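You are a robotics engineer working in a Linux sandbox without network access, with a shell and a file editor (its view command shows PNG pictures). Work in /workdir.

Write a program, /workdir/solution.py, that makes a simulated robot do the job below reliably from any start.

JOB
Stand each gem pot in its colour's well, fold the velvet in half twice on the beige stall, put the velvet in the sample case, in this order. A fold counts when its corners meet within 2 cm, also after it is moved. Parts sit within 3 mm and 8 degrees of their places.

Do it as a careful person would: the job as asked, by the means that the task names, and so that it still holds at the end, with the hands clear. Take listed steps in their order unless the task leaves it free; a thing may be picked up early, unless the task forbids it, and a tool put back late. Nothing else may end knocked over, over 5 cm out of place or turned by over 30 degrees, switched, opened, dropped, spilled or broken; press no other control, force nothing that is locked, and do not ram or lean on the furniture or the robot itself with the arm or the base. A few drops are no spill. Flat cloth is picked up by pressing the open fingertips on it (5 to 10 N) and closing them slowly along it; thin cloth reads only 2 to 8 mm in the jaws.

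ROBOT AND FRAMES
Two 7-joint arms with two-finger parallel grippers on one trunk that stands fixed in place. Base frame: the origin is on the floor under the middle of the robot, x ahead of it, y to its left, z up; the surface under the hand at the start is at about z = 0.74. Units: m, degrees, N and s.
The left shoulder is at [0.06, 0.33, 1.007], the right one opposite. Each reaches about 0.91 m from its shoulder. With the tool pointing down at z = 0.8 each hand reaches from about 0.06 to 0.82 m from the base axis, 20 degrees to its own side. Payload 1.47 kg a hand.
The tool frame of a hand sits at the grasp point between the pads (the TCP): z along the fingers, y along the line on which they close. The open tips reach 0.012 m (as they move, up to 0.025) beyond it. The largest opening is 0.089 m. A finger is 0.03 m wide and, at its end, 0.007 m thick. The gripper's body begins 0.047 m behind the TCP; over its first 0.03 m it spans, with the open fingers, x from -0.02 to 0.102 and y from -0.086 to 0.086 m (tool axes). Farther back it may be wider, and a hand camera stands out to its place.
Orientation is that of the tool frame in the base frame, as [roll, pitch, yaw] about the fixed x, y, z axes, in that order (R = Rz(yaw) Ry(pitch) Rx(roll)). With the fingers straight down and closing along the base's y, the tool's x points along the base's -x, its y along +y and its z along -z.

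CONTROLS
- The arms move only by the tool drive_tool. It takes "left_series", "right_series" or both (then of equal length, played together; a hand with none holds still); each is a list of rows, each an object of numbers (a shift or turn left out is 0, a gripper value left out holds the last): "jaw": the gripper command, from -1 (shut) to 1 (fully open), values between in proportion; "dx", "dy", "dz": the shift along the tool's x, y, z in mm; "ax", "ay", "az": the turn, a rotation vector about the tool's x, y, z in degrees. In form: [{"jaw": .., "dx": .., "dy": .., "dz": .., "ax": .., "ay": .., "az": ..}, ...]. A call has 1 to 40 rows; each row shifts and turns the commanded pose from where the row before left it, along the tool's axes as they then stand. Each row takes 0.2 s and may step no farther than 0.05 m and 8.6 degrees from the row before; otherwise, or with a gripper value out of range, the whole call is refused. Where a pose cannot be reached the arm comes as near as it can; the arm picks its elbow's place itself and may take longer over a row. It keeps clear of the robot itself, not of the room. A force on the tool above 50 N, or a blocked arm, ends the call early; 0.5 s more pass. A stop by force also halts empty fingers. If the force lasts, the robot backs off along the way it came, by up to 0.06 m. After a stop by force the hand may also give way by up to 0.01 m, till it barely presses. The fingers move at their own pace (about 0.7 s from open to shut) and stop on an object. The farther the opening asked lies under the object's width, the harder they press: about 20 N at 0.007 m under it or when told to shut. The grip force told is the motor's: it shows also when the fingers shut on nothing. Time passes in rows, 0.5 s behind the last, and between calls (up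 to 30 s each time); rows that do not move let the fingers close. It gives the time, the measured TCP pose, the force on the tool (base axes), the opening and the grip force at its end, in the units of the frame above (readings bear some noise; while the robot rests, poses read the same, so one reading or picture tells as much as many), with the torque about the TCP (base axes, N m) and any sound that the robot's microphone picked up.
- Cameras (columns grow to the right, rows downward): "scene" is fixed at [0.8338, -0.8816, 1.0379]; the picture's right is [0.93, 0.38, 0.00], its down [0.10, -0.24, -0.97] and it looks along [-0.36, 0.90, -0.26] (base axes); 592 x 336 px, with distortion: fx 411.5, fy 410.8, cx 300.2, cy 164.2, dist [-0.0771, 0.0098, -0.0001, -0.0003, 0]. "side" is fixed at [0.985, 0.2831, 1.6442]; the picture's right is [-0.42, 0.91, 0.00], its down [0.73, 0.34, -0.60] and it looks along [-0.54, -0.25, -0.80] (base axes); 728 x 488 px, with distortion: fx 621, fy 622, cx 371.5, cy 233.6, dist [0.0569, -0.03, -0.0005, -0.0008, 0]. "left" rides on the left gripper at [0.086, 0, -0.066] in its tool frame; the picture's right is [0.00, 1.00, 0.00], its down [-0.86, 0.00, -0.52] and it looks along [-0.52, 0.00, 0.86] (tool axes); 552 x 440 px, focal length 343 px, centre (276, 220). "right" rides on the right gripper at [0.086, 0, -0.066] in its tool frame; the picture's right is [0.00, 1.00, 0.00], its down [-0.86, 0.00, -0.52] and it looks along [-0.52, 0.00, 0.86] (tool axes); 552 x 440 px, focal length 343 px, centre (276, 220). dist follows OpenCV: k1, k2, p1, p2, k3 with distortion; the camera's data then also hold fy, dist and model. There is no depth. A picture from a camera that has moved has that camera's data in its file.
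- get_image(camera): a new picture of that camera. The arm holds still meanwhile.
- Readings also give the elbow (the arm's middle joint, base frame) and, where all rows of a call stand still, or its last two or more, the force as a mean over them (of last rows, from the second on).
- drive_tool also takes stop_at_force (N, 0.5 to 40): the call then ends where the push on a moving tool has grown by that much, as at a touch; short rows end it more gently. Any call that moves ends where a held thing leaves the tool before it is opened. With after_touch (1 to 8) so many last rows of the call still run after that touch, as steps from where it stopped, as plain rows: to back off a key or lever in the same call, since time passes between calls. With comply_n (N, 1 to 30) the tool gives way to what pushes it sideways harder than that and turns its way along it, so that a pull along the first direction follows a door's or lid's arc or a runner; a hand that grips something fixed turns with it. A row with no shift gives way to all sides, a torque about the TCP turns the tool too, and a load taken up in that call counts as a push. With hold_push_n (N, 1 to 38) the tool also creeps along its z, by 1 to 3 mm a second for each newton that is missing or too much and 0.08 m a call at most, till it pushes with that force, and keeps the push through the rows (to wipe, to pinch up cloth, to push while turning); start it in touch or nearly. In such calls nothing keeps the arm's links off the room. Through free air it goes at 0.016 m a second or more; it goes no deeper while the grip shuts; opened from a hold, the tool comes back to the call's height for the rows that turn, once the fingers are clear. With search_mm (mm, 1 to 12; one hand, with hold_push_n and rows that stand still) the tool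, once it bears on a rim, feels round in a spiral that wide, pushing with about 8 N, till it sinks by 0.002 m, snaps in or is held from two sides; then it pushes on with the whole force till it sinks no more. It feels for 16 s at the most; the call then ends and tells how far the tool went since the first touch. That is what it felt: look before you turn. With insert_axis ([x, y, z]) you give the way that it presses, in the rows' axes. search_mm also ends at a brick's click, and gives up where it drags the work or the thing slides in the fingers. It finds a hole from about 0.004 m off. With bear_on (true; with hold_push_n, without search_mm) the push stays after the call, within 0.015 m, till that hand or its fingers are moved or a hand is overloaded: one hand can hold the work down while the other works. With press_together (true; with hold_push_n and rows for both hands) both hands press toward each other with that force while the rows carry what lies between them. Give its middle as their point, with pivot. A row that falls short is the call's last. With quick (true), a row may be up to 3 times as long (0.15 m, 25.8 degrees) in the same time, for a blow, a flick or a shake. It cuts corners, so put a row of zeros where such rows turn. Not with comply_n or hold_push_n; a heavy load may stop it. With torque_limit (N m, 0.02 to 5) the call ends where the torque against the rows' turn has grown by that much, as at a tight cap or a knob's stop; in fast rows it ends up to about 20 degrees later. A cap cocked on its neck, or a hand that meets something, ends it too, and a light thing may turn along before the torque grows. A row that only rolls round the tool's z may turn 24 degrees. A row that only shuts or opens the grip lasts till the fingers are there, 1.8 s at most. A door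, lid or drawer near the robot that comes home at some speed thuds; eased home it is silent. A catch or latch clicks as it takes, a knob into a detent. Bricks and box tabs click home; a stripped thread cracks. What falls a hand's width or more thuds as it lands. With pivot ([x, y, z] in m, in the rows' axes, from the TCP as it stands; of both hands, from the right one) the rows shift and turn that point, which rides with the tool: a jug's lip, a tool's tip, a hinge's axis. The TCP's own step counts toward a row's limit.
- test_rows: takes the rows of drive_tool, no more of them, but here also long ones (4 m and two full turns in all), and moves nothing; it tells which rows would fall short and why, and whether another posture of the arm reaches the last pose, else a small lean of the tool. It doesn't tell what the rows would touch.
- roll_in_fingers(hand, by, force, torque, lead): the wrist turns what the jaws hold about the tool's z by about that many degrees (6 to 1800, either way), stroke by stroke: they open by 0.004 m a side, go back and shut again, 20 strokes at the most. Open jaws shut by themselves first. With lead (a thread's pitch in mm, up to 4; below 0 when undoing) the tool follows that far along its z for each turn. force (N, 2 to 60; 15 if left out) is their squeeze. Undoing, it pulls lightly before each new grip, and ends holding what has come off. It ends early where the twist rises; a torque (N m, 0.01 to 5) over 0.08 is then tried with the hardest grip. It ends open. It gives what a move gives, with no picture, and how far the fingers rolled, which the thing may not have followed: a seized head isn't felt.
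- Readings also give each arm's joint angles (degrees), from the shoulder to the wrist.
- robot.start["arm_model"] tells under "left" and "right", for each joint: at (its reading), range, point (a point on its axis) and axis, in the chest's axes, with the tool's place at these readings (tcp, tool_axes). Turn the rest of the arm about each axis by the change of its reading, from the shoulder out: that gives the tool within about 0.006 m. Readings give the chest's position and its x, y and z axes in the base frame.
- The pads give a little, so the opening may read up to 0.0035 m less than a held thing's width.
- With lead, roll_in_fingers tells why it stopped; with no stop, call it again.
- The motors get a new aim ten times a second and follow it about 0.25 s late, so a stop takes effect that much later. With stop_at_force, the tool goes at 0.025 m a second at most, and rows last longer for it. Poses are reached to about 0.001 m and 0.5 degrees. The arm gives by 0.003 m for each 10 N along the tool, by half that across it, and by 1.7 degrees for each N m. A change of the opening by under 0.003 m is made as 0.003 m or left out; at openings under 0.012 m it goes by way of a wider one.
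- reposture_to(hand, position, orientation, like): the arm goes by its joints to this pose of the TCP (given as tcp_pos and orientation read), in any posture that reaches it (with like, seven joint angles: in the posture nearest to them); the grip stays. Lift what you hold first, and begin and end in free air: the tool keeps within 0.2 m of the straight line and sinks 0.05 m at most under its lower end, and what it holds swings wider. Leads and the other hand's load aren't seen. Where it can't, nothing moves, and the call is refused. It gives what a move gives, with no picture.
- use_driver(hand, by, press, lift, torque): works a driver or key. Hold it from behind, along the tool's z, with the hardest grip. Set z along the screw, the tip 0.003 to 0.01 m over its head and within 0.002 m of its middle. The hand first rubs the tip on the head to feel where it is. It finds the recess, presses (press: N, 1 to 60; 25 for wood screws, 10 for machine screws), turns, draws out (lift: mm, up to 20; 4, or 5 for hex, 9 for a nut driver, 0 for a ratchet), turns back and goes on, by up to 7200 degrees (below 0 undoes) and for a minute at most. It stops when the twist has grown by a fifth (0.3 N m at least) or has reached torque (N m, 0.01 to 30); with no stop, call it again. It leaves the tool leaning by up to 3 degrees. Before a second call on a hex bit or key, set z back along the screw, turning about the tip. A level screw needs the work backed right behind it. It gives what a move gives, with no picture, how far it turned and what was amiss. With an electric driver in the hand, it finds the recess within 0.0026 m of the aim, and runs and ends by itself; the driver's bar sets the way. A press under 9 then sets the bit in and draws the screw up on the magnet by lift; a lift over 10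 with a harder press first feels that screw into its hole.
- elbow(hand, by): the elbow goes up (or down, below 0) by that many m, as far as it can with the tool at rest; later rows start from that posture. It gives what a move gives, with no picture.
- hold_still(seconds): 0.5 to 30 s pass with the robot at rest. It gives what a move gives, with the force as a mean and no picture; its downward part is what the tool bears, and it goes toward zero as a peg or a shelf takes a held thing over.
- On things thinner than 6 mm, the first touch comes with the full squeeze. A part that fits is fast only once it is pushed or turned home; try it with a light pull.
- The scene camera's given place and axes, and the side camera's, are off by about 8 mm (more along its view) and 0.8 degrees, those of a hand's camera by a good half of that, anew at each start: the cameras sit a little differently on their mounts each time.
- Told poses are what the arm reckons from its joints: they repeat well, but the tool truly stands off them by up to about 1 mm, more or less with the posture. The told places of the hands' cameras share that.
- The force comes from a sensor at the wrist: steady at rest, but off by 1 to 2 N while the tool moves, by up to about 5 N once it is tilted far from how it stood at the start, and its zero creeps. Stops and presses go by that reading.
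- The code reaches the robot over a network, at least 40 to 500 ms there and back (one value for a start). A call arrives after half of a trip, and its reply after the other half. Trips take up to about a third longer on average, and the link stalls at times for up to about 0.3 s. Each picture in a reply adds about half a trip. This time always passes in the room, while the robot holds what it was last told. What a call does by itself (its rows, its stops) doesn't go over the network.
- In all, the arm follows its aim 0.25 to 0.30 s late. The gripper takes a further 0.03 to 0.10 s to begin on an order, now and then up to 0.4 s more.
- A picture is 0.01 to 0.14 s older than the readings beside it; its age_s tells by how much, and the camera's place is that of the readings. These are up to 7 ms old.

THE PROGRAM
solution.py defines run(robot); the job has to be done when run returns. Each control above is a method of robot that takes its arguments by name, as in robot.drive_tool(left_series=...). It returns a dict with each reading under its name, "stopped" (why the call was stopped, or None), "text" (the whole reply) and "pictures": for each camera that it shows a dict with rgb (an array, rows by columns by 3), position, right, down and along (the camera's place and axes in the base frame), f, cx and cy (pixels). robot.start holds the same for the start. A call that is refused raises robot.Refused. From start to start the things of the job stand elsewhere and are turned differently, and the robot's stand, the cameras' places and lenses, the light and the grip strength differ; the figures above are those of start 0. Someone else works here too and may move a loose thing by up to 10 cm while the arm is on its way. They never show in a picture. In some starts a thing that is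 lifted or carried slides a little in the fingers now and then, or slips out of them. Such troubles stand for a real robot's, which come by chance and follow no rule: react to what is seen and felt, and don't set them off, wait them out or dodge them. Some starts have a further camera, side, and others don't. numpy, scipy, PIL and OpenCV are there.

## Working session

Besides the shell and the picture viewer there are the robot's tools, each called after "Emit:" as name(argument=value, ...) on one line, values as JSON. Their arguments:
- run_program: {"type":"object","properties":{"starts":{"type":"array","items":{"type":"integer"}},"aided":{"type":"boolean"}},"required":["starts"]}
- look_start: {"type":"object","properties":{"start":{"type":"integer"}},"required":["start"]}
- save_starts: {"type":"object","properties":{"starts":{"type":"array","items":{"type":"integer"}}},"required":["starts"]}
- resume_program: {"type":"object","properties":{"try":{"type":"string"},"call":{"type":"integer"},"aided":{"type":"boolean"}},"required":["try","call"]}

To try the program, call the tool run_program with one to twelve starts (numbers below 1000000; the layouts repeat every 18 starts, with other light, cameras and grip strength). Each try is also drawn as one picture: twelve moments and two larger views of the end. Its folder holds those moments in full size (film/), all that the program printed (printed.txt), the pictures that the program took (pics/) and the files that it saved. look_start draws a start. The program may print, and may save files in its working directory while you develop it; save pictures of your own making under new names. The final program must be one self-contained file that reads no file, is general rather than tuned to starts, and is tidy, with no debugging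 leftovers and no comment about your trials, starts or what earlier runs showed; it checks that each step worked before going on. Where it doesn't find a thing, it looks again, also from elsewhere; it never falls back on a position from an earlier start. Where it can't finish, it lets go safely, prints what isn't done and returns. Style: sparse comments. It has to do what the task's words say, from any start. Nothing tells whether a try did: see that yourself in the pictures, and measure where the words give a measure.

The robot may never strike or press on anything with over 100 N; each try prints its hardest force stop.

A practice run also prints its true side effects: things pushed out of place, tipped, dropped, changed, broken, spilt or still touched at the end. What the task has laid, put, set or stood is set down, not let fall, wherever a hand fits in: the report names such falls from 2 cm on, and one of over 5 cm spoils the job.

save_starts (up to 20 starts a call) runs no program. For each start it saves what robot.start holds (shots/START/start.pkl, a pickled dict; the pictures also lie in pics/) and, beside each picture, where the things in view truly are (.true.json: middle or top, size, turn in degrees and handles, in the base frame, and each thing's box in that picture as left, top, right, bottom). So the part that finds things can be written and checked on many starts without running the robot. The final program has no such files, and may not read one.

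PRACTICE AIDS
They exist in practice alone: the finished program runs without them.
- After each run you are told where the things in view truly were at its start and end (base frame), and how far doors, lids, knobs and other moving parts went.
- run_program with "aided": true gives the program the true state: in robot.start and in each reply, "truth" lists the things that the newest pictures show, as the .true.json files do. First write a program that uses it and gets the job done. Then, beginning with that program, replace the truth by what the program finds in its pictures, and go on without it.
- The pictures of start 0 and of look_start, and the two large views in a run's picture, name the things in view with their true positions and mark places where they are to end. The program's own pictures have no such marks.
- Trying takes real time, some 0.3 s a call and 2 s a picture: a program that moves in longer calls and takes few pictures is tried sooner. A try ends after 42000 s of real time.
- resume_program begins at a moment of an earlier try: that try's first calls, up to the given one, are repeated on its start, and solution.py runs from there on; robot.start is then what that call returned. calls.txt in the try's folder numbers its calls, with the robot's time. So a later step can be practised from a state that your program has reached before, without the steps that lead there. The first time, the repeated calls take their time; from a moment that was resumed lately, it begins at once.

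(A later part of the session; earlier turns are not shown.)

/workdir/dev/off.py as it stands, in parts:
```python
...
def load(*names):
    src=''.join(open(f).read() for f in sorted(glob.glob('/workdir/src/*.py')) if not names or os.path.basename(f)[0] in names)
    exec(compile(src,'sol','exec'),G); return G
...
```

```bash
cd /workdir && cat src/c_view.py src/d_find.py
```

```text
# ---------------------------------------------------------------- cameras

class Grid:
    """A level raster whose rows run along x and columns along y."""

    def __init__(self, middle, half, cell):
        self.cell = cell
        self.origin = np.asarray(middle[:2], float) - half
        self.shape = tuple(np.round(2 * np.broadcast_to(half, 2) / cell).astype(int) + 1)

    def place(self, index):
        return self.origin + np.asarray(index) * self.cell

    def index(self, p):
        return (np.asarray(p)[..., :2] - self.origin) / self.cell

    def points(self, z):
        xy = self.place(np.moveaxis(np.indices(self.shape), 0, -1))
        return np.dstack([xy, np.full(self.shape, z)])


class View:
    """A picture with its camera; mount is the camera's shift and turn in its own axes."""

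    def __init__(self, picture, hand=None, width=OPEN, mount=np.zeros(6)):
        self.rgb = np.asarray(picture['rgb'], np.float32)
        self.hand, self.width, self.shades = hand, width, None
        self.f = np.array([picture['f'], picture.get('fy', picture['f'])])
        self.centre = np.array([picture['cx'], picture['cy']]) - 0.5
        self.dist = picture.get('dist', np.zeros(5))
        axes = np.array([picture[k] for k in ('right', 'down', 'along')]).T
        self.told = np.array(picture['position'], float), Rot.from_matrix(axes)
        self.correct(mount)

    def correct(self, mount):
        p, R = self.told
        self.eye = p + R.apply(mount[:3])
        self.axes = (R * Rot.from_rotvec(mount[3:])).as_matrix()

    def project(self, points):
        q = (np.asarray(points) - self.eye) @ self.axes
        xy = np.clip(q[..., :2] / np.maximum(q[..., 2:], 1e-3), -1.2, 1.2)
        r2 = np.minimum((xy ** 2).sum(-1, keepdims=True), 1.2)
        return xy * (1 + self.dist[0] * r2 + self.dist[1] * r2 ** 2) * self.f + self.centre

    def hit(self, pixels, z):
        xy = (np.asarray(pixels, float) - self.centre) / self.f
        ray = np.concatenate([xy, np.ones_like(xy[..., :1])], -1) @ self.axes.T
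        return self.eye + ray * (z - self.eye[2]) / ray[..., 2:]

    def clear(self):
        """The pixels that the hand's own fingers don't hide."""
        mask = np.ones(self.rgb.shape[:2], np.uint8)
        if self.hand is None:
            return mask
        p, R = self.told
        w, end = self.width / 2, tip_length(self.width)
        for side in (1, -1):
            for out, z in ((0.008, (end, end - 0.03)), (0.016, (end - 0.018, end - 0.05)),
                           (0.03, (end - 0.036, end - 0.07)), (0.06, (end - 0.05, end - 0.07))):
                box = np.array(list(itertools.product((-0.017, 0.017), (side * w, side * (w + out)), z)))
                pixels = self.project(p + (R * CAM_AXES.inv()).apply(box - CAM_AT))
                cv2.fillConvexPoly(mask, cv2.convexHull(pixels.astype(np.int32)), 0)
        return cv2.erode(mask, np.ones((13, 13), np.uint8))

    def sample(self, points, image=None):
        """The picture's values at a 2-D array of points, and which of them it shows."""
        uv = self.project(points).astype(np.float32)
        values = cv2.remap(self.rgb if image is None else image, uv, None, cv2.INTER_LINEAR,
                           borderMode=cv2.BORDER_REPLICATE)
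        return values, cv2.remap(self.clear(), uv, None, cv2.INTER_NEAREST) > 0


def blur(image, sigma):
    return cv2.GaussianBlur(np.asarray(image, np.float32), (0, 0), sigma)


def tint(rgb):
    """Red and blue against green, as logarithms: the same in light and shade."""
    log = np.log(np.asarray(rgb, np.float32) + 8)
    return log[..., [0, 2]] - log[..., [1]]


def felt_tint(rgb, seen):
    t = tint(blur(rgb, 1.5))[seen]
    beige = t[(t[:, 0] > -0.06) & (t[:, 0] < 0.3) & (t[:, 1] < -0.03) & (t[:, 1] > -0.6)]
    return np.median(beige, 0) if len(beige) > 200 else np.array([0.12, -0.28])


def peak(score):
    i = np.array(np.unravel_index(np.argmax(score), score.shape))
    fine = i.astype(float)
    for k, step in enumerate(np.eye(2, dtype=int)):
        if 0 < i[k] < score.shape[k] - 1:
            a, b, c = score[tuple(i - step)], score[tuple(i)], score[tuple(i + step)]
            fine[k] += 0.5 * (a - c) / min(a - 2 * b + c, -1e-9)
    return fine, float(score[tuple(i)])


def felt_matches(views, grid, avoid, reach, half=14):
    """Pairs of pixels that show the same spot of the stall's mottled felt."""
    points = grid.points(TABLE)
    maps = []
    for view in views:
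        rgb, seen = view.sample(points)
        seen &= np.linalg.norm(points - view.eye, axis=-1) < 1.7 * (view.eye[2] - TABLE)
        seen &= np.linalg.norm(tint(blur(rgb, 1.5)) - felt_tint(rgb, seen), axis=-1) < 0.15
        seen &= ~avoid(points)
        grey = np.log(rgb.mean(-1) + 8)
        mottle = np.clip(blur(grey, 1) - blur(grey, 5), -0.08, 0.08) * seen
        maps.append((mottle, ndimage.minimum_filter(seen, 2 * half + 5)))
    rim = half + reach
    matches = []
    for a, b in itertools.combinations(range(len(views)), 2):
        both = maps[a][1] & maps[b][1]
        found = []
        for i, j in np.argwhere(both[rim:-rim:half, rim:-rim:half]) * half + rim:
            score = cv2.matchTemplate(maps[b][0][i - rim:i + rim + 1, j - rim:j + rim + 1],
                                      maps[a][0][i - half:i + half + 1, j - half:j + half + 1], cv2.TM_CCOEFF_NORMED)
            where, best = peak(score)
            if best > 0.65 and np.abs(where - reach).max() < reach:
                found.append([views[a].project(points[i, j]),
                              views[b].project(points[i, j] + at((where - reach) * grid.cell))])
        if len(found) >= 3:
            matches.append((views[a], views[b], np.array(found)))
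    return matches


def fit_mounts(views, middle, avoid):
    """How each hand's camera really sits: all its views must agree on the felt."""
    scale = np.tile([0.003] * 3 + [0.006] * 3, 2)
    x = np.zeros(12)

    def apply(x):
        mounts = dict(zip(HANDS, (x * scale).reshape(2, 6)))
        for view in views:
            view.correct(mounts[view.hand])
        return mounts

    def misfit(x):
        apply(x)
        parts = [(a.hit(uv[:, 0], TABLE) - b.hit(uv[:, 1], TABLE))[:, :2].ravel() / 0.001 for a, b, uv in matches]
        return np.concatenate([0.3 * x] + [np.arcsinh(r) / (1 + np.abs(r) / 30) * np.sqrt(20 / (len(r) + 20)) for r in parts])

    for reach in (20, 4):
        matches = felt_matches(views, Grid(middle, (0.39, 0.66), 0.0015), avoid, reach)
        x = least_squares(misfit, x).x
        mounts = apply(x)
    support = {h: sum(a.hand == b.hand == h for a, b, _ in matches) for h in HANDS}
    return mounts, support


# ---------------------------------------------------------------- finding things

COLOURS = ('red', 'yellow', 'green', 'blue', 'black')
POT_RADIUS, POT_HEIGHT, LID_HEIGHT = 0.015, 0.0335, 0.011
WELL_RADIUS, WELL_PITCH = 0.0158, 0.047
CASE_FLOOR, BLOCK_TOP, WALL_TOP = TABLE + 0.006, TABLE + 0.018, TABLE + 0.03


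def ramp(x, zero, one):
    return np.clip((x - zero) / (one - zero), 0, 1)


def shades(view):
    """For each material, how much each pixel looks like it, with the felt as white balance."""
    if view.shades is None:
        rgb, seen = blur(view.rgb, 0.7), view.clear() > 0
        if view.hand is None:
            stall, seen = view.sample(Grid((0.55, 0), (0.15, 0.45), 0.005).points(TABLE))
        else:
            stall = rgb
        felt = felt_tint(stall, seen)
        bare = seen & (np.linalg.norm(tint(stall) - felt, axis=-1) < 0.1)
        level = np.median(stall.mean(-1)[bare]) if bare.sum() > 200 else 140
        r, b = np.moveaxis(tint(rgb) - felt, -1, 0)
        light = np.log((rgb.mean(-1) + 8) / (level + 8))
        s = {'red': ramp(r, 0.3, 0.55) * ramp(b, 0.45, 0.3) * ramp(b, -0.3, -0.15),
             'yellow': ramp(-b - 1.5 * r, 0.08, 0.26) * ramp(r, -0.1, 0),
             'green': ramp(r, -0.15, -0.35) * ramp(b, 0.2, 0.05),
             'blue': ramp(b, 0.3, 0.5) * ramp(r, 0.06, -0.03),
             'black': ramp(light, -0.4, -0.9) * ramp(np.abs(r), 0.2, 0.12) * ramp(np.abs(b - 0.12), 0.3, 0.2),
             'velvet': ramp(b, 0.2, 0.45) * ramp(r, -0.05, 0.03),
             'felt': ramp(np.hypot(r, b), 0.16, 0.08) * ramp(light, -0.8, -0.5)}
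        s['wood'] = ramp(r - 0.5 * b, 0.1, 0.2) * ramp(b, 0.02, -0.05) * (1 - s['yellow']) * (1 - s['red'])
        view.shades = {name: m.astype(np.float32) for name, m in s.items()}
    return view.shades


class Case:
    """The sample case; its own x runs from the middle well into the bay."""

    def __init__(self, middle, yaw):
        self.middle, self.yaw = at(middle), yaw

    def point(self, x, y, z=0.):
        return self.middle + spin(self.yaw).apply([x, y, z])

    def own(self, points):
        return (np.asarray(points) - self.middle) @ spin(self.yaw).as_matrix()

    def well(self, k):
        return self.point(0, (k - 2) * WELL_PITCH)

    def bay(self):
        return self.point(0.143, 0)

    def clearance(self, points):
        out = np.abs(self.own(points)[..., :2] - (0.111, 0)) - (0.153, 0.121)
        return np.linalg.norm(np.maximum(out, 0), axis=-1) + np.minimum(out.max(-1), 0)


def find_case(views):
    """A rough place: where a wooden block and three thin walls best explain the views."""
    grid = Grid((0.55, -0.1), (0.62, 0.72), 0.005)
    wood = []
    for z in (BLOCK_TOP, WALL_TOP - 0.006):
        samples = [view.sample(grid.points(z), shades(view)['wood']) for view in views]
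        total = sum(m * seen for m, seen in samples) / np.maximum(sum(seen * 1. for _, seen in samples), 1)
        wood.append(blur(total, 1))
    felt = np.max([np.prod(view.sample(grid.points(CASE_FLOOR), shades(view)['felt']), 0) for view in views], 0)
    best = 0, None
    for yaw in range(-40, 41, 4):
        x, y, _ = np.moveaxis(Case((0, 0), yaw).own(Grid((0, 0), 0.31, grid.cell).points(0)), -1, 0)
        y, square = np.abs(y), np.maximum(np.abs(x - 0.143), np.abs(y))
        block = (x > -0.02) & (x < 0.028) & (y < 0.12)
        beside = (np.abs(x) < 0.04) & (np.abs(y - 0.16) < 0.02) | (np.abs(x - 0.06) < 0.015) & (y < 0.08)
        walls = (x > 0.04) & (np.abs(square - 0.118) < 0.006)
        around = (x > 0.04) & (np.abs(np.abs(square - 0.118) - 0.04) < 0.01)
        inside = square < 0.07
        kernels = block / block.sum() - beside / beside.sum(), walls / walls.sum() - around / around.sum(), inside / inside.sum()
        parts = [cv2.filter2D(m.astype(np.float32), -1, k, borderType=cv2.BORDER_CONSTANT) for m, k in zip(wood + [felt], kernels)]
        where, score = peak(np.prod(np.maximum(parts, 0), 0))
        if score > best[0]:
            best = score, Case(grid.place(where), yaw)
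    return best


def edge_contrast(view, inner, outer, shifts):
    """How unlike the colours on the two sides of an outline are, for each shift and outline point."""
    a, seen_a = view.sample(inner + shifts[:, None])
    b, seen_b = view.sample(outer + shifts[:, None])
    return np.linalg.norm(a - b, axis=-1), seen_a & seen_b


def fit_case(view, case, filled=(), reach=0.02):
    """The case's exact place, from the edges of its tags and empty wells; None if it isn't there."""
    edge, normal = [], []
    for k in range(5):
        y = (k - 2) * WELL_PITCH
        if k not in filled:
            normal += [toward(a) for a in range(0, 360, 15)]
            edge += [(0, y, BLOCK_TOP) + WELL_RADIUS * toward(a) for a in range(0, 360, 15)]
        for s, t in itertools.product((1, -1), (-0.7, -0.25, 0.25, 0.7)):
            normal += [(s, 0, 0), (0, s, 0)]
            edge += [(-0.029 + 0.007 * s, y + 0.017 * t, BLOCK_TOP), (-0.029 + 0.007 * t, y + 0.017 * s, BLOCK_TOP)]
    edge, normal = np.array(edge), np.array(normal)
    for half, cell, turns in ((reach, 0.001, np.arange(-5, 5.1, 1)), (0.0015, 0.00025, np.arange(-0.8, 0.81, 0.2))):
        grid, best = Grid(case.middle, half, cell), None
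        for yaw in case.yaw + turns:
            inner, outer = (spin(yaw).apply(edge + s * 0.0012 * normal) for s in (-1, 1))
            contrast, seen = edge_contrast(view, inner, outer, grid.points(0).reshape(-1, 3))
            total = (np.sqrt(contrast) * seen).sum(1) / (seen.sum(1) + 10)
            where, score = peak(total.reshape(grid.shape))
            if best is None or score > best[0]:
                k = np.argmax(total)
                best = score, Case(grid.place(where), yaw), contrast[k][seen[k]]
        _, case, contrast = best
    return case if len(contrast) >= 32 and np.mean(contrast > 15) > 0.8 else None


def read_tags(views, case):
    """Which well each colour belongs in."""
    spots = np.array([[case.point(-0.029, (k - 2) * WELL_PITCH + y, BLOCK_TOP) for y in (-0.01, 0, 0.01)] for k in range(5)])
    votes = [sum(np.prod(view.sample(spots, shades(view)[c]), 0).mean(1) for view in views) for c in COLOURS]
    return dict(zip(COLOURS, linear_sum_assignment(np.array(votes), maximize=True)[1]))


def spot_lid(views, colour, grid, z, allowed):
    """The place that looks most like a lid of this colour: a patch of its size and no more."""
    points = grid.points(z)
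    radius = np.linalg.norm(Grid((0, 0), 0.034, grid.cell).points(0), axis=-1)
    disc, ring = (radius < 0.015).astype(np.float32), (np.abs(radius - 0.029) < 0.004).astype(np.float32)
    total, count = np.zeros(grid.shape), np.zeros(grid.shape)
    for view in views:
        like, seen = view.sample(points, shades(view)[colour])
        ground = view.sample(points, sum(shades(view)[m] for m in ('felt', 'velvet', 'wood')))[0]
        whole = cv2.erode(seen.astype(np.uint8), disc.astype(np.uint8)) > 0
        score = cv2.filter2D(like, -1, disc / disc.sum() - 2 * ring / ring.sum())
        total += whole * np.maximum(score, 0) * ramp(cv2.filter2D(ground, -1, ring / ring.sum()), 0.1, 0.35)
        count += whole
    where, score = peak(total / (count + 0.3) * allowed(points))
    return at(grid.place(where), z), score


def fit_lid(view, colour, top, reach=0.007):
    """The middle of an upright lid's top, by its outline, and the share of that outline found."""
    normal = np.array([toward(a) for a in range(0, 360, 8)])
    far = normal @ (top - view.eye) > 0
    rim = POT_RADIUS * normal - np.outer(~far, LID_HEIGHT * UP)
    grid = Grid(top, reach, 0.00035)
    shifts = grid.points(top[2]).reshape(-1, 3)
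    contrast, seen = edge_contrast(view, rim - 0.0008 * normal, rim + 0.0008 * normal, shifts)
    inner, outer = (view.sample(rim + d * normal + shifts[:, None], shades(view)[colour])[0] for d in (-0.001, 0.002))
    step = np.maximum(inner - outer, 0) * seen
    total = (np.sqrt(contrast) * (step + 0.2 * seen) * np.where(far, 1, 0.5)).sum(1)
    k = np.argmax(total)
    return at(grid.place(peak(total.reshape(grid.shape))[0]), top[2]), float(np.mean((step[k] > 0.15) & (contrast[k] > 15)))


class Outline:
    """The velvet as seen from above; its corners go round anticlockwise."""

    def __init__(self, mask, seen, grid):
        contour = max(cv2.findContours(mask.astype(np.uint8), cv2.RETR_EXTERNAL, cv2.CHAIN_APPROX_NONE)[0], key=cv2.contourArea)
        index = contour[:, 0, ::-1]
        self.edge = np.c_[grid.place(index), np.zeros(len(index))]
        self.area = cv2.contourArea(contour) * grid.cell ** 2
        self.whole = np.mean(ndimage.minimum_filter(seen, 7, mode='constant')[tuple(index.T)]) > 0.97
        box = cv2.boxPoints(cv2.minAreaRect(index.astype(np.float32)))
        yaw = wrap(heading(box[1] - box[0]), 90)
        self.corners = np.array([self.edge[np.argmax(self.edge @ toward(yaw + a))] for a in (135, 225, 315, 45)])
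        self.middle = self.corners.mean(0)
        sides = np.roll(self.corners, -1, 0) - self.corners
        self.sides = np.linalg.norm(sides, axis=1)
        self.yaw = heading(sum(spin(90 - 90 * k).apply(side) for k, side in enumerate(sides)))

    def side(self, way):
        """The two corners of the side that faces this way."""
        k = int(round((way - self.yaw) / 90 + 2)) % 4
        return self.corners[k], self.corners[(k + 1) % 4]

    def border(self, p, way):
        """Where a line through p, going this way, leaves the velvet."""
        along, across = ((self.edge - at(p)) @ toward(a) for a in (way, way + 90))
        near = np.abs(across) <= max(0.008, np.abs(across).min())
        outer = near & (along > along[near].max() - 0.015)
        return at(p) + np.median(along[outer]) * toward(way)


def find_velvet(views, grid, z=TABLE + 0.0015):
    points = grid.points(z)
    total, weight = np.zeros(grid.shape), np.zeros(grid.shape)
    for view in views:
        like, seen = view.sample(points, shades(view)['velvet'])
        trust = seen * (0.3 / np.linalg.norm(points - view.eye, axis=-1)) ** 8
        total += trust * like
        weight += trust
    mask = ndimage.binary_opening(total > 0.5 * weight)
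    if not mask.any():
        return None
    outline = Outline(mask, weight > 0, grid)
    return outline if outline.area > 0.006 else None
```

```bash
cd /workdir && cat src/e_pots.py src/f_velvet.py
```

```text
# ---------------------------------------------------------------- the stall

class Stall:
    """What is known of the stall: found by looking round, and checked again before each use."""

    def __init__(self, rig):
        self.rig = rig
        first = [View(p, c if c in HANDS else None) for c, p in rig.robot.start['pictures'].items()]
        self.fixed = [c for c in rig.robot.start['pictures'] if c not in HANDS]
        rig.park('left')
        self.case = self.seek_case(first)
        self.views = self.calibrate([view for view in first if view.hand])
        self.measure_case(self.views)
        self.wells = read_tags(self.views, self.case)

    def overview(self):
        return [self.rig.picture(camera) for camera in self.fixed]

    def seek_case(self, views):
        for y in (-0.3, -0.1, -0.5, None):
            score, case = find_case(views)
            if score > 0.2:
                return case
            if y is not None:
                views = views + self.rig.look('right', (0.5, y), 0, 20, 0.45)
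        raise Trouble('the sample case was not found')

    def calibrate(self, views):
        rig = self.rig
        targets = {'right': self.case.point(0.12, 0.2), 'left': self.case.point(0.12, 0.74)}
        sides = {'right': [(0, 20, 0.43), (75, 5, 0.32), (0, 0, 0.21), (-90, 15, 0.38)],
                 'left': [(-75, 5, 0.32), (0, 0, 0.21), (90, 15, 0.38)]}
        for attempt in range(3):
            for hand in HANDS:
                for side in sides[hand]:
                    views = views + rig.look(hand, targets[hand] + attempt * np.array([0.03, 0.04, 0]), *side)
                if hand == 'left':
                    rig.park(hand)
            rig.mounts, support = fit_mounts(views, self.case.point(0.2, 0.3), lambda p: self.case.clearance(p) < 0.03)
            print('mounts', support, [np.round(m, 5).tolist() for m in rig.mounts.values()])  #D
            if min(support.values()) >= 3:
                return views
        raise Trouble('the hand cameras could not be calibrated')

    def measure_case(self, views, filled=()):
        """Finds the case exactly, looking for it anew if it has been moved."""
        for attempt in range(3):
            for view in sorted(views, key=lambda v: np.linalg.norm(v.eye - self.case.point(0, 0, TABLE)))[:4]:
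                case = fit_case(view, self.case, filled)
                if case and self.tags_in_row(view, case):
                    self.case = case
                    return
            wide = self.rig.look('right', self.case.point(0.08, 0), (0, -60, 40)[attempt], 15, 0.46)
            self.case = self.seek_case(wide)
            views = wide + self.rig.look('right', self.case.point(0, 0), -90, 12, 0.28)
        raise Trouble('the wells were not found')

    @staticmethod
    def tags_in_row(view, case):
        """Guards against a fit that is off by a whole well."""
        beside = np.array([[case.point(0.022, (k - 2) * WELL_PITCH, BLOCK_TOP) for k in (0, 4)]])
        felt, seen = view.sample(beside, shades(view)['felt'])
        return not (felt * seen > 0.6).any()


# ---------------------------------------------------------------- the pots

class Pots:
    HAND = 'right'
    AJAR = 0.046
    STANDING, SEATED = TABLE + POT_HEIGHT, CASE_FLOOR + POT_HEIGHT
    CARRIED = SEATED + POT_HEIGHT + 0.014

    def __init__(self, stall):
        self.stall, self.rig = stall, stall.rig
        self.done = set()
        self.places = {}
        for colour in COLOURS:
            self.spot(colour, stall.views)

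    def filled(self):
        return [self.stall.wells[colour] for colour in self.done]

    def spot(self, colour, views):
        case = self.stall.case
        p, score = spot_lid(views, colour, Grid(case.point(0.2, 0.25), (0.28, 0.5), 0.002),
                            self.STANDING - LID_HEIGHT / 2, lambda p: case.clearance(p) > 0.008)
        if score > 0.25:
            self.places[colour] = at(p, self.STANDING)
        return score > 0.25

    def seek(self, colour):
        case = self.stall.case
        targets = [case.point(x, y) for x, y in ((0.05, 0.25), (0.3, 0.25), (0.05, 0.55), (0.3, 0.55), (0.15, -0.15))]
        if colour in self.places:
            targets.insert(0, self.places.pop(colour))
        for yaw, target in itertools.product((-45, 20), targets):
            if self.spot(colour, self.rig.look(self.HAND, target, yaw, 8, 0.36)):
                return
        raise Trouble(f'the {colour} pot was not found')

    @staticmethod
    def holding(top, yaw, lean):
        """The pose in which the fingers hold the lid of an upright pot."""
        R, a = pointing(yaw, lean), np.radians(lean)
        beyond = (0.012 - 0.015 * np.sin(a)) / np.cos(a)
        return by_tips(top - 0.006 * UP + R.apply([0, 0, beyond]), R, 2 * POT_RADIUS), R

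    def room(self, colour, yaw):
        """How far the opened fingers stay from the other pots and the case."""
        fingers = self.places[colour] + spin(yaw).apply(list(itertools.product((-0.015, 0, 0.015), (-0.033, 0.033), [0])))
        others = [np.linalg.norm((fingers - p)[:, :2], axis=1).min() - POT_RADIUS for c, p in self.places.items() if c != colour]
        return min(others + [self.stall.case.clearance(fingers).min(), 0.012])

    def plan(self, colour):
        """The yaw and lean to take a pot with: as upright as its distance allows, and clear of its neighbours."""
        top = self.places[colour]
        options = [(lean + 0.08 * abs(yaw + 90) - 3000 * self.room(colour, yaw), yaw, lean)
                   for lean in (0, 12, 24, 36) for yaw in range(-135, 106, 15)]
        for _, yaw, lean in sorted(options):
            if all(self.rig.reaches(self.HAND, *self.holding(top + z * UP, yaw, lean)) for z in (0, 0.1)):
                return yaw, lean
        raise Trouble(f'the {colour} pot is out of reach')

    def pick(self, colour):
        rig, hand = self.rig, self.HAND
        if colour not in self.places:
            self.seek(colour)
        yaw, lean = self.plan(colour)
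        planned = self.places[colour]
        if not rig.travel(hand, *self.holding(planned + 0.055 * UP, yaw, lean), 0.07):
            raise Trouble(f'the hand cannot get to the {colour} pot')
        view = rig.picture(hand)
        if not self.spot(colour, [view]):
            self.seek(colour)
            return None
        top, found = fit_lid(view, colour, self.places[colour])
        print(colour, yaw, lean, 'lid', mm(top - true_pot(rig, colour), 1)[:2], round(found, 2), 'moved', mm(gap(top, planned)))  #D
        if gap(top, planned) > 0.015:
            return None
        over, on = self.holding(top + 0.028 * UP, yaw, lean), self.holding(top, yaw, lean)
        rig.move(hand, (*over, self.AJAR), (*over, self.AJAR))
        if not rig.move(hand, on, step=0.005, stop_at_force=8):
            rig.trim({hand: on})
            rig.move(hand, *[(*rig.aim[hand], w) for w in (0.038, 0.031, 0.02, 0.02)])
            if self.has_pot():
                return yaw, lean, rig.pose(hand)[0] - on[0]
        rig.grip([hand], self.AJAR)
        rig.rise(hand)
        return None

    def has_pot(self):
        return 0.024 < self.rig.width(self.HAND) < 0.036

    def insert(self, colour, yaw, lean, offset):
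        rig, hand, stall = self.rig, self.HAND, self.stall
        start, k = self.places.pop(colour), stall.wells[colour]
        turns = sorted((-90, 90), key=lambda a: abs(a - yaw)) + [-120, 120, -60, 60]
        yaws = [stall.case.yaw + a for a in turns]
        end = next((a for a in yaws if rig.reaches(hand, *self.holding(at(stall.case.well(k), self.SEATED), a, lean))), yaws[0])

        def over_well(z):
            return self.holding(at(stall.case.well(k), z) + spin(end - yaw).apply(offset), end, lean)

        in_hand(rig, colour, 'gripped')  #D
        rig.move(hand, self.holding(at(start, self.CARRIED), yaw, lean), over_well(self.CARRIED), over_well(self.CARRIED), step=0.025)
        in_hand(rig, colour, 'carried')  #D
        if not self.has_pot():
            return False
        case = fit_case(rig.picture(hand), stall.case, self.filled() + [k], reach=0.008)
        print('   case', case and (mm(case.well(k) - true_well(rig, k), 1)[:2], round(case.yaw, 1)), 'was', mm(stall.case.well(k) - true_well(rig, k), 1)[:2], np.round(rig.state[hand + '_joint angles']))  #D
        stall.case = case or stall.case
        rim = BLOCK_TOP + POT_HEIGHT
        rig.move(hand, over_well(rim + 0.007), step=0.01)
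        rig.trim({hand: over_well(rim + 0.007)})
        print('   pot-well', mm(true_pot(rig, colour) - true_well(rig, k), 1)[:2], end=' ')  #D
        rig.move(hand, over_well(self.SEATED - 0.006), step=0.002, stop_at_force=4)
        print('depth', mm(rig.pose(hand)[0][2] - over_well(self.SEATED)[0][2], 1), rig.state[hand + '_wrist_force'])  #D
        if rig.pose(hand)[0][2] > over_well(self.SEATED + 0.004)[0][2]:
            down = rig.aim[hand][1].inv().apply(-UP).tolist()
            rig.drive({hand: [rig.row()] * 6}, hold_push_n=8, search_mm=4, insert_axis=down)
            print('   searched', mm(rig.pose(hand)[0] - over_well(self.SEATED)[0], 1))  #D
        rig.grip([hand], 0.042)
        rig.rise(hand)
        return True

    def run(self):
        for _ in range(12):
            todo = [c for c in COLOURS if c not in self.done]
            if not todo:
                self.rig.look(self.HAND, self.stall.case.point(0, 0), 0, 0, 0.24)
                return
            colour = max(todo, key=lambda c: max(self.room(c, a) for a in range(0, 180, 15)) if c in self.places else 1)
            grasp = self.pick(colour)
            if grasp and self.insert(colour, *grasp):
                self.done.add(colour)


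# ---------------------------------------------------------------- the velvet

def pair(middle, height, line, half, apart=0., lean=0., width=0.):
    """Both hands on a line, the left one ahead, closing across it; lean tips the fingers to its left."""
    poses = {}
    for hand, side in SIDE.items():
        out = side * toward(line)
        R = Rot.from_rotvec(lean * toward(line), degrees=True) * pointing(heading(out), -apart)
        poses[hand] = by_tips(at(middle, TABLE + height) + half * out, R, width), R
    return poses


def opened(poses, width):
    return {hand: (p, R, width) for hand, (p, R) in poses.items()}


class Velvet:
    def __init__(self, stall):
        self.stall, self.rig = stall, stall.rig

    def measure(self, middle, line, half):
        rig = self.rig
        poses = opened(pair(middle, 0.12, line, half), OPEN)
        rig.follow([poses, poses])
        self.views = [rig.picture(hand) for hand in HANDS]
        return find_velvet(self.views, Grid(middle, 0.3, 0.001))

    def press(self, poses, force):
        """Sets the open fingertips down and shares the load evenly between the two of each hand."""
        rig = self.rig
        above = {h: (p + 0.016 * UP, R) for h, (p, R, _) in poses.items()}
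        rig.follow([{h: (p + 0.046 * UP, R, w) for h, (p, R, w) in poses.items()}, above, above], step=0.03)
        rig.trim(above, 0.001)
        idle = {h: np.array(rig.state[h + '_moment']) for h in poses}
        rig.follow([{h: (p + 0.003 * UP, R) for h, (p, R, _) in poses.items()}], step=0.006)
        rolls = dict.fromkeys(poses, 0.)
        for _ in range(4):
            rig.drive({h: [rig.row(turn=(rolls[h] / 2, 0, 0))] * 2 + [rig.row()] * 4 for h in poses}, hold_push_n=force)
            for h, (_, R, w) in poses.items():
                uneven = (rig.state[h + '_moment'] - idle[h]) @ R.apply([1, 0, 0]) / (force * (w / 2 + 0.003))
                rolls[h] = 0.8 * np.clip(uneven, -1, 1) * (abs(uneven) > 0.45)
            if not any(rolls.values()):
                break

    def ease_off(self, hands):
        self.rig.drive({h: [self.rig.row((0, 0, -0.004))] * 2 + [self.rig.row()] * 2 for h in hands})
        self.rig.aim.update({h: self.rig.pose(h) for h in hands})

    def slide(self, hand, spot, yaw, goal, turn):
        """Draws the velvet over the felt under the open fingertips."""
        rig, width, R = self.rig, 0.08, pointing(yaw)
        if not rig.travel(hand, at(spot, TABLE + 0.08), R, width):
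            return False
        self.press({hand: (by_tips(at(spot, TABLE), R, width), R, width)}, 6)
        p, R = rig.aim[hand]
        rig.move(hand, (at(goal, p[2]), spin(turn) * R), step=0.01, turn=2, hold_push_n=6)
        self.ease_off([hand])
        rig.rise(hand)
        return True

    def pinch(self, poses, force=8):
        rig = self.rig
        self.press(poses, force)
        rig.drive({h: [rig.row(width=w * k) for k in [*np.linspace(1, 0, 8), 0, 0]] for h, (_, _, w) in poses.items()}, hold_push_n=force)
        self.ease_off(poses)
        print('  widths', [mm(rig.width(h), 1) for h in poses], end='')  #D

    def lay(self, start, line, end, end_line, half, apart, way, lean, drag=0.04, length=0.162):
        """Lifts the pinched crease till the velvet hangs, then draws it out flat with its middle at end."""
        rig, d = self.rig, way * toward(end_line - 90)
        hanging = length - 0.02
        crease = end + (length / 2 - 0.02) * d
        first = crease - (hanging + drag) * d
        steps = [pair(start + t * (first - start), length + 0.005, line + t * (end_line - line), half, apart, t * way * lean / 2)
                 for t in (*np.linspace(0, 1, 6), 1, 1)]
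        rig.follow(steps, step=0.02, turn=5)
        rel(rig, 'hang', UP, end_line)  #D
        rig.follow([pair(first + 0.02 * d, hanging - 0.008, end_line, half, apart, way * lean / 2),
                    pair(first + 0.05 * d, hanging - 0.02, end_line, half, apart, way * lean / 2),
                    pair(crease, 0.012, end_line, half, apart, way * lean)], step=0.013)
        rel(rig, 'laid', d, end_line)  #D
        rise = np.sin(np.radians(lean)) / 2
        rig.follow([opened(pair(crease, 0.012 + rise * w, end_line, half, apart, way * lean), w) for w in (0.013, 0.013, 0.025, 0.04)]
                   + [pair(crease + 0.04 * d, 0.06, end_line, half, apart, way * lean)], step=0.015)
        rel(rig, 'free', d, end_line)  #D
```

```bash
cd /workdir && cat dev/dbg.py dev/b.sh dev/r5.py dev/r7.py dev/k.py dev/r_pots.py dev/v.sh dev/mont.py dev/crop.py
```

```text
def mm(v, d=0):
    v = np.round(np.asarray(v) * 1000, d)
    return (v if d else v.astype(int)).tolist()
SEEN = {}
def thing(rig, name, key='centre'):
    for s in (rig.robot.start, rig.state):
        for t in s.get('truth', []):
            if key in t and (s is rig.state or t['name'] not in SEEN): SEEN[t['name']] = t
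    return SEEN.get(name)
def true_pot(rig, c):
    t = thing(rig, c + ' gem pot'); return np.array(t['centre']) if t else np.zeros(3)
def true_well(rig, k):
    t = thing(rig, 'sample case'); return np.array(t['centre']) + spin(t['yaw'] + 90).apply([-0.1113, (k - 2) * 0.047, 0]) if t else np.zeros(3)
def in_hand(rig, c, tag):
    t = thing(rig, c + ' gem pot'); p, R = rig.pose('right')
    print('  ', tag, t and (mm(R.inv().apply(t['centre'] - p)), t['tilt']), rig.width('right'), end='')
def tr(rig, tag=''):
    t = thing(rig, 'velvet')
    if not t: return
    c = np.array(t['own_corners']); d = lambda i, j: mm(np.linalg.norm(c[i] - c[j]))
    sp = max(d(i, j) for i, j in itertools.combinations(range(4), 2))
    if tag is not None: print('  T', tag, str(mm(c - [0, 0, .74])).replace(' ', ''), mm(t['top_z'] - .74), t['lies_open'], 'spread %d' % sp if sp < 100 else '')
    return c
def rel(rig, tag, d, line):
    c = tr(rig, None)
    if c is None: return
    sp = max(np.linalg.norm(c[i] - c[j]) for i, j in itertools.combinations(range(4), 2)); f = lambda x: str(mm(x)).replace(' ', '')
    if sp < 0.2: c = c - c.mean(0); print(' |', tag, 's' + f(c @ -d), 't' + f(c @ toward(line)), 'SP', mm(sp), end='')
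    else: e = c[[3, 2]] - c[:2]; print(' |', tag, 'o' + f(e @ -d), 'l' + f(e @ toward(line)), end='')
    if tag == 'free': print(' top', mm(thing(rig, 'velvet')['top_z'] - .74))
class Quick:
    """calibrates on the spot, for cloth-only tests"""
    def __init__(s, rig):
        s.rig = rig; c = tr(rig, None).mean(0); views = [View(rig.robot.start['pictures'][h], h) for h in HANDS]
        for hand, t in (('left', c + [0, .25, 0]), ('right', c + [0, -.3, 0])):
            for a in ((0, 0, 0.21), (90 * SIDE[hand], 15, 0.36)): views += rig.look(hand, t, *a)
        k = Case(true_well(rig, 2), 0)
        rig.mounts, sup = fit_mounts(views, c, lambda p: k.clearance(p) < 0.03)
        open('mounts.txt', 'w').write(repr({h: m.tolist() for h, m in rig.mounts.items()}))
def variant(robot, **options):
    rng = np.random.default_rng(int(robot.start['pictures']['scene']['rgb'].sum()))
    v = {k: o[rng.integers(len(o))] for k, o in options.items()}; print(v); return v
def fold_one(rig, V, way, rot, lean=30):
    A, B, C, D = tr(rig, None); mid = at((A + C) / 2); line = heading(A - B)
    for h, (p, R) in pair(mid, 0.12, line, 0.13).items(): rig.travel(h, p, R)
    o = V.measure(mid, line, 0.13)
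    l, r = (o.border(np.mean(o.side(a), 0), a) for a in (line, line + 180)); line = heading(l - r); half = gap(l, r) / 2 - 0.016
    V.pinch(opened(pair((l + r) / 2, 0, line, half, width=0.04), 0.04))
    c = np.array([0.54 if way < 0 else 0.42, 0.17, 0]); end = 95
    V.lay((l + r) / 2, line, c, end, half, 0, way, lean)
    o = V.measure(c, end, 0.13)
    rig.park('right')
    c2 = np.array([0.50, 0.12, 0])
    V.slide('left', o.middle, end - 90, c2, 90 * rot)
    for h, (p, R) in pair(c2, 0.12, end, 0.09).items(): rig.travel(h, p, R)
    return c2, end
#!/bin/bash
# usage: b.sh [extra files]   (debug build)
cd /workdir; cat src/*.py dev/dbg.py "$@" > solution.py; python3 -m py_compile solution.py
def run(robot):
    rig = Rig(robot); V = Velvet(Quick(rig))
    k = variant(robot, rot=[1, -1], wc=[0.04, 0.047], nc=[0.025, 0.034])
    c2, end = fold_one(rig, V, 1, k['rot'])
    o = V.measure(c2, end, 0.09)
    l, r = (o.border(np.mean(o.side(a), 0), a) for a in (end, end + 180)); line = heading(l - r)
    (nl, wl), (nr, wr) = [(0.018, 0.046), (k['nc'], k['wc'])][::-k['rot']]
    l, r = l - nl * toward(line), r + nr * toward(line); half = gap(l, r) / 2
    P = pair((l + r) / 2, 0, line, half, 5, width=0.044)
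    V.pinch({'left': (*P['left'], wl), 'right': (*P['right'], wr)}); rig.picture('left'); rig.picture('right')
    c3 = np.array([0.57, 0.1, 0])
    V.lay((l + r) / 2, line, c3, 95, half, 5, -1, 30)
    V.measure(c3, 95, 0.08)
def one(p, z, way, lean=0., w=0.):
    R = pointing(wrap(way - 90, 180) - 0, lean, way + 180)
    return by_tips(at(p, TABLE + z), R, w), R
def snap(rig, c):
    rig.travel('right', at(c, 0.88), pointing(-90)); return [rig.picture('right')]
def run(robot):
    rig = Rig(robot); rig.mounts = {h: np.array(m) for h, m in MOUNTS.items()}
    class S: pass
    S.rig = rig; V = Velvet(S); rig.park('left')
    views = snap(rig, [0.57, 0.1]); o = find_velvet(views, Grid([0.57, 0.1], 0.3, 0.001)); stack = at(tr(rig).mean(0))
    k = int(np.argmin([gap(c, stack) for c in o.corners]))
    for mode in MODES:
        if mode == 'crease': edge = o.border(o.middle, o.yaw + 180); L = 0.16; w = 0.04; out = 0.004
        if mode == 'apex': edge = o.corners[(k + 2) % 4]; L = 0.225; w = 0.05; out = 0.002
        if mode == 'stack': edge = o.corners[k]; L = 0.225; w = 0.05; out = 0.004
        turn = wrap(-150 - heading(edge - o.middle)); c = np.array([0.5, 0.1, 0])
        if abs(turn) > 40:
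            V.slide('right', o.middle, -45 - turn / 2, c, turn); rel(rig, 'slid', UP, 0)
            edge = c + spin(turn).apply(edge - o.middle); o = find_velvet(snap(rig, c), Grid(c, 0.3, 0.001))
            edge = o.border(o.middle, heading(edge - o.middle)) if mode == 'crease' else min(o.corners, key=lambda p: gap(p, edge))
        way = heading(edge - o.middle); d = toward(way); rel(rig, 'before', d, way + 90)
        spot = edge + (out - w / 2) * d
        rig.travel('right', *one(spot, 0.06, way), w)
        V.pinch({'right': (*one(spot, 0, way, 0, w), w)}); rig.picture('right'); rel(rig, 'pinched', d, way + 90)
        first = spot - 0.14 * d; end = first + (L + 0.02) * d
        rig.move('right', one(first, L, way, 15), one(first, L, way, 15), one(first, L, way, 15), step=0.02); rel(rig, 'hang', UP, way + 90); rig.picture('scene')
        rig.move('right', one(first + 0.02 * d, L - 0.028, way, 15), one(first + 0.05 * d, L - 0.04, way, 15), one(end, 0.012, way, 40), step=0.013); rel(rig, 'laid', d, way + 90)
        rig.move('right', *[(*one(end, 0.012 + 0.3 * x, way, 40), x) for x in (0.013, 0.013, 0.025, 0.04)], one(end + 0.04 * d, 0.06, way, 40), step=0.015); rel(rig, 'free', d, way + 90)
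        c = end - L / 2 * d; o = find_velvet(snap(rig, c), Grid(c, 0.3, 0.001)); stack = at(tr(rig, None).mean(0))
        k = int(np.argmin([gap(c, stack) for c in o.corners]))
MOUNTS = {'left': [-0.0011957350276174377, 0.0017339101216949351, -0.004226098601025578, 0.0002445308093092932, 0.009397177548267344, 0.004808448973764241], 'right': [0.005262732249279658, -0.00034526944762025314, -0.006346488730166224, 0.008714118097870682, -0.005840098567614041, -0.0006178751996290021]}
MODES = ['crease', 'stack']
def run(robot):
    rig = Rig(robot); stall = Stall(rig); Pots(stall).run()
#!/bin/bash
# usage: v.sh rundir [cols width skip]
d=$(ls -d runs/$1* | head -1); 
python3 dev/mont.py dev/m.png ${2:-5} ${3:-380} $(ls $d/pics/*.png | grep -v /000_ | tail -n +${4:-1})
import cv2,numpy as np,sys
def mont(ims,cols,w=None):
    if w: ims=[cv2.resize(i,(w,int(i.shape[0]*w/i.shape[1])),interpolation=cv2.INTER_AREA) for i in ims]
    H=max(i.shape[0] for i in ims);W=max(i.shape[1] for i in ims)
    rows=(len(ims)+cols-1)//cols
    o=np.zeros((rows*H,cols*W,3),np.uint8)
    for k,i in enumerate(ims): o[k//cols*H:k//cols*H+i.shape[0],k%cols*W:k%cols*W+i.shape[1]]=i
    return o
if __name__=='__main__':
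    out,cols,w=sys.argv[1],int(sys.argv[2]),int(sys.argv[3])
    ims=[]
    for f in sys.argv[4:]:
        i=cv2.imread(f); cv2.putText(i,f[-34:],(3,14),0,0.5,(0,255,255),1); ims.append(i)
    cv2.imwrite(out,mont(ims,cols,w))
import sys,cv2,numpy as np
sys.path.insert(0,'dev')
from mont import mont
cols=int(sys.argv[1]); x0,y0,x1,y1=map(int,sys.argv[2].split(',')); sc=float(sys.argv[3])
ims=[]
for f in sys.argv[4:]:
    i=cv2.imread(f)[y0:y1,x0:x1]; i=(255*(i/255.)**0.65).astype(np.uint8); i=cv2.resize(i,None,fx=sc,fy=sc,interpolation=cv2.INTER_CUBIC if sc>1 else cv2.INTER_AREA)
    cv2.putText(i,f.replace('runs/','').replace('/pics','')[:-4],(3,12),0,0.4,(0,255,255),1); ims.append(i)
cv2.imwrite('dev/m.png',mont(ims,cols))
```

View /workdir/start0/pics/000_side.png

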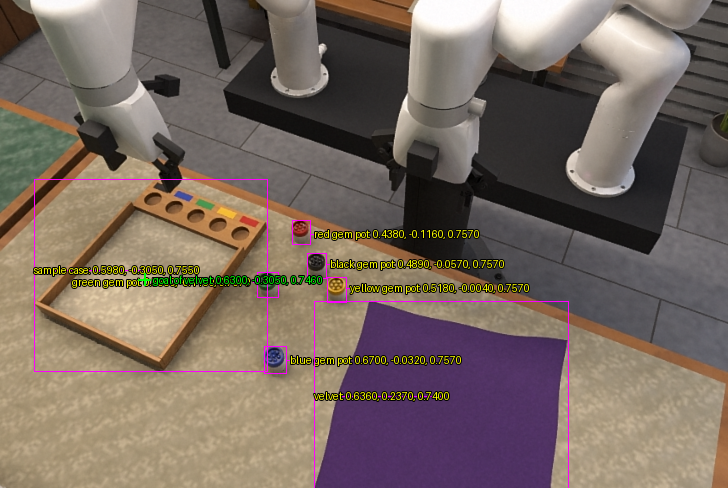

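```bash
cd /workdir && ls runs | tail -50 && ls runs/031_start43 runs/031_start43/pics && cat runs/031_start43/printed.txt && cat runs/031_start43/calls.txt | tail -45 && cat shots/7/pics/000_side.true.json | python3 -c "import json,sys; d=json.load(sys.stdin); [print(t) for t in (d if isinstance(d,list) else d.get('things',d)) if 'velvet' in str(t)[:40] or 'case' in str(t)[:40]]"
```

```text
018_start0
019_start25
019_start43
019_start61
019_start7
020_start10
020_start15
020_start19
020_start3
020_start34
020_start5
021_start10
021_start12
021_start16
022_start12
023_start61
024_start7
025_start25
025_start43
025_start61
025_start7
025_start79
025_start97
026_start25
026_start43
026_start61
026_start7
027_start61
028_start25
028_start43
028_start61
028_start7
028_start79
028_start97
029_start7
030_start25
030_start43
030_start61
030_start7
030_start79
030_start97
031_start25
031_start43
031_start61
031_start7
031_start79
031_start97
032_start12
033_start25
034_start25
runs/031_start43:
calls.txt
film
film.png
log.txt
mounts.txt
pics
printed.txt
solution.py

runs/031_start43/pics:
000_left.json
000_left.png
000_right.json
000_right.png
000_scene.json
000_scene.png
000_side.json
000_side.png
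003_left.json
003_left.png
007_left.json
007_left.png
011_right.json
011_right.png
014_right.json
014_right.png
019_left.json
019_left.png
020_right.json
020_right.png
036_left.json
036_left.png
037_right.json
037_right.png
057_left.json
057_left.png
058_right.json
058_right.png
067_left.json
067_left.png
068_right.json
068_right.png
075_left.json
075_left.png
076_right.json
076_right.png
{'rot': 1, 'wc': 0.047, 'nc': 0.034}
  widths [2.0, 2.0] | hang o[2,0] l[-9,-6] | laid o[-4,-8] l[-8,-6] | free o[-4,-8] l[-8,-6] top 15
  widths [2.0, 2.0] | hang s[1,-10,6,5] t[-11,6,9,-4] SP 46 | laid s[-6,-3,8,2] t[-8,0,3,5] SP 18 | free s[-7,-2,7,1] t[-8,0,3,5] SP 18 top 27
15 25.3 s drive_tool
16 25.4 s get_image
17 25.6 s get_image
18 28.0 s drive_tool
19 29.3 s drive_tool
20 31.2 s drive_tool
21 33.0 s drive_tool
22 41.7 s drive_tool
23 43.2 s drive_tool
24 49.0 s drive_tool
25 53.8 s drive_tool
26 56.0 s drive_tool
27 58.1 s drive_tool
28 58.2 s get_image
29 58.4 s get_image
30 61.8 s reposture_to
31 64.0 s reposture_to
32 65.3 s drive_tool
33 66.7 s drive_tool
34 68.0 s drive_tool
35 69.9 s drive_tool
36 78.5 s drive_tool
37 80.2 s drive_tool
38 81.7 s drive_tool
39 83.1 s drive_tool
40 84.6 s reposture_to
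41 85.8 s drive_tool
42 88.8 s reposture_to
43 89.9 s drive_tool
44 90.1 s get_image
45 90.3 s get_image
46 92.5 s drive_tool
47 93.7 s drive_tool
48 95.6 s drive_tool
49 97.5 s drive_tool
50 105.1 s drive_tool
51 106.6 s drive_tool
52 106.8 s get_image
53 106.9 s get_image
54 111.9 s drive_tool
55 116.7 s drive_tool
56 119.1 s drive_tool
57 120.8 s drive_tool
58 120.9 s get_image
59 121.1 s get_image
{'name': 'velvet', 'centre': [0.481, 0.211, 0.74], 'corners': [[0.684, 0.309, 0.741], [0.383, 0.426, 0.741], [0.272, 0.122, 0.741], [0.573, 0.006, 0.741]], 'top_z': 0.742, 'own_corners': [[0.383, 0.426, 0.741], [0.272, 0.122, 0.741], [0.573, 0.006, 0.741], [0.684, 0.309, 0.741]], 'lies_open': 1.0, 'box': [411, 138, 597, 276]}
{'name': 'sample case', 'top': [0.48, -0.355, 0.746], 'size': [0.226, 0.226], 'yaw': -90.0}
{'name': 'sample case', 'centre': [0.448, -0.355, 0.755], 'size': [0.242, 0.306, 0.03], 'yaw': -90.0, 'tilt': 0, 'foot_top_z': [0.74, 0.77], 'box': [192, 246, 387, 444]}
```

```bash
cd /workdir && python3 - <<'E'
import json,glob
for s in range(18):
    T={}
    for f in glob.glob(f'shots/{s}/pics/*.true.json'):
        d=json.load(open(f))
        for t in (d if isinstance(d,list) else d.get('things',d)):
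            if 'centre' in t: T[t['name']]=t
    c=T['sample case']['centre']; v=T['velvet']['own_corners']
    import numpy as np
    v=np.array(v); a=np.degrees(np.arctan2(*(v[0]-v[1])[[1,0]]))
    print(s,'xe %.2f yc %.3f'%(c[0]-.208,c[1]),'vel',np.round(v.mean(0)[:2],2),round(a),'pots ymax %.2f'%max(t['centre'][1] for n,t in T.items() if 'pot' in n), 'side' if glob.glob(f'shots/{s}/pics/*side*') else '', [n for n in T if 'gem pot' not in n and n not in('velvet','sample case')])
E
```

```text
0 xe 0.39 yc -0.305 vel [0.63 0.24] 102 pots ymax -0.00 side []
1 xe 0.24 yc -0.305 vel [0.49 0.25] 81 pots ymax -0.00 side []
2 xe 0.29 yc -0.305 vel [0.55 0.23] 85 pots ymax 0.00 side []
3 xe 0.39 yc -0.305 vel [0.67 0.2 ] 110 pots ymax -0.01 side []
4 xe 0.29 yc -0.305 vel [0.5  0.25] 94 pots ymax -0.01 side []
5 xe 0.24 yc -0.405 vel [0.42 0.13] 91 pots ymax -0.11 side []
6 xe 0.24 yc -0.255 vel [0.49 0.27] 88 pots ymax 0.01 side ['bracelet roll']
7 xe 0.24 yc -0.355 vel [0.48 0.22] 70 pots ymax -0.07 side []
8 xe 0.24 yc -0.305 vel [0.5  0.24] 92 pots ymax -0.00 side []
9 xe 0.29 yc -0.305 vel [0.46 0.23] 92 pots ymax -0.01 side []
10 xe 0.29 yc -0.205 vel [0.49 0.32] 95 pots ymax 0.11 side []
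11 xe 0.34 yc -0.355 vel [0.59 0.2 ] 75 pots ymax -0.07 side []
12 xe 0.19 yc -0.355 vel [0.45 0.17] 89 pots ymax -0.10 side ['bracelet roll']
13 xe 0.24 yc -0.305 vel [0.42 0.22] 98 pots ymax 0.01 side []
14 xe 0.24 yc -0.255 vel [0.47 0.32] 68 pots ymax 0.03 side []
15 xe 0.19 yc -0.355 vel [0.4  0.17] 86 pots ymax -0.04 side []
16 xe 0.39 yc -0.305 vel [0.61 0.24] 100 pots ymax -0.04 side []
17 xe 0.34 yc -0.255 vel [0.57 0.29] 81 pots ymax 0.04 side []
```

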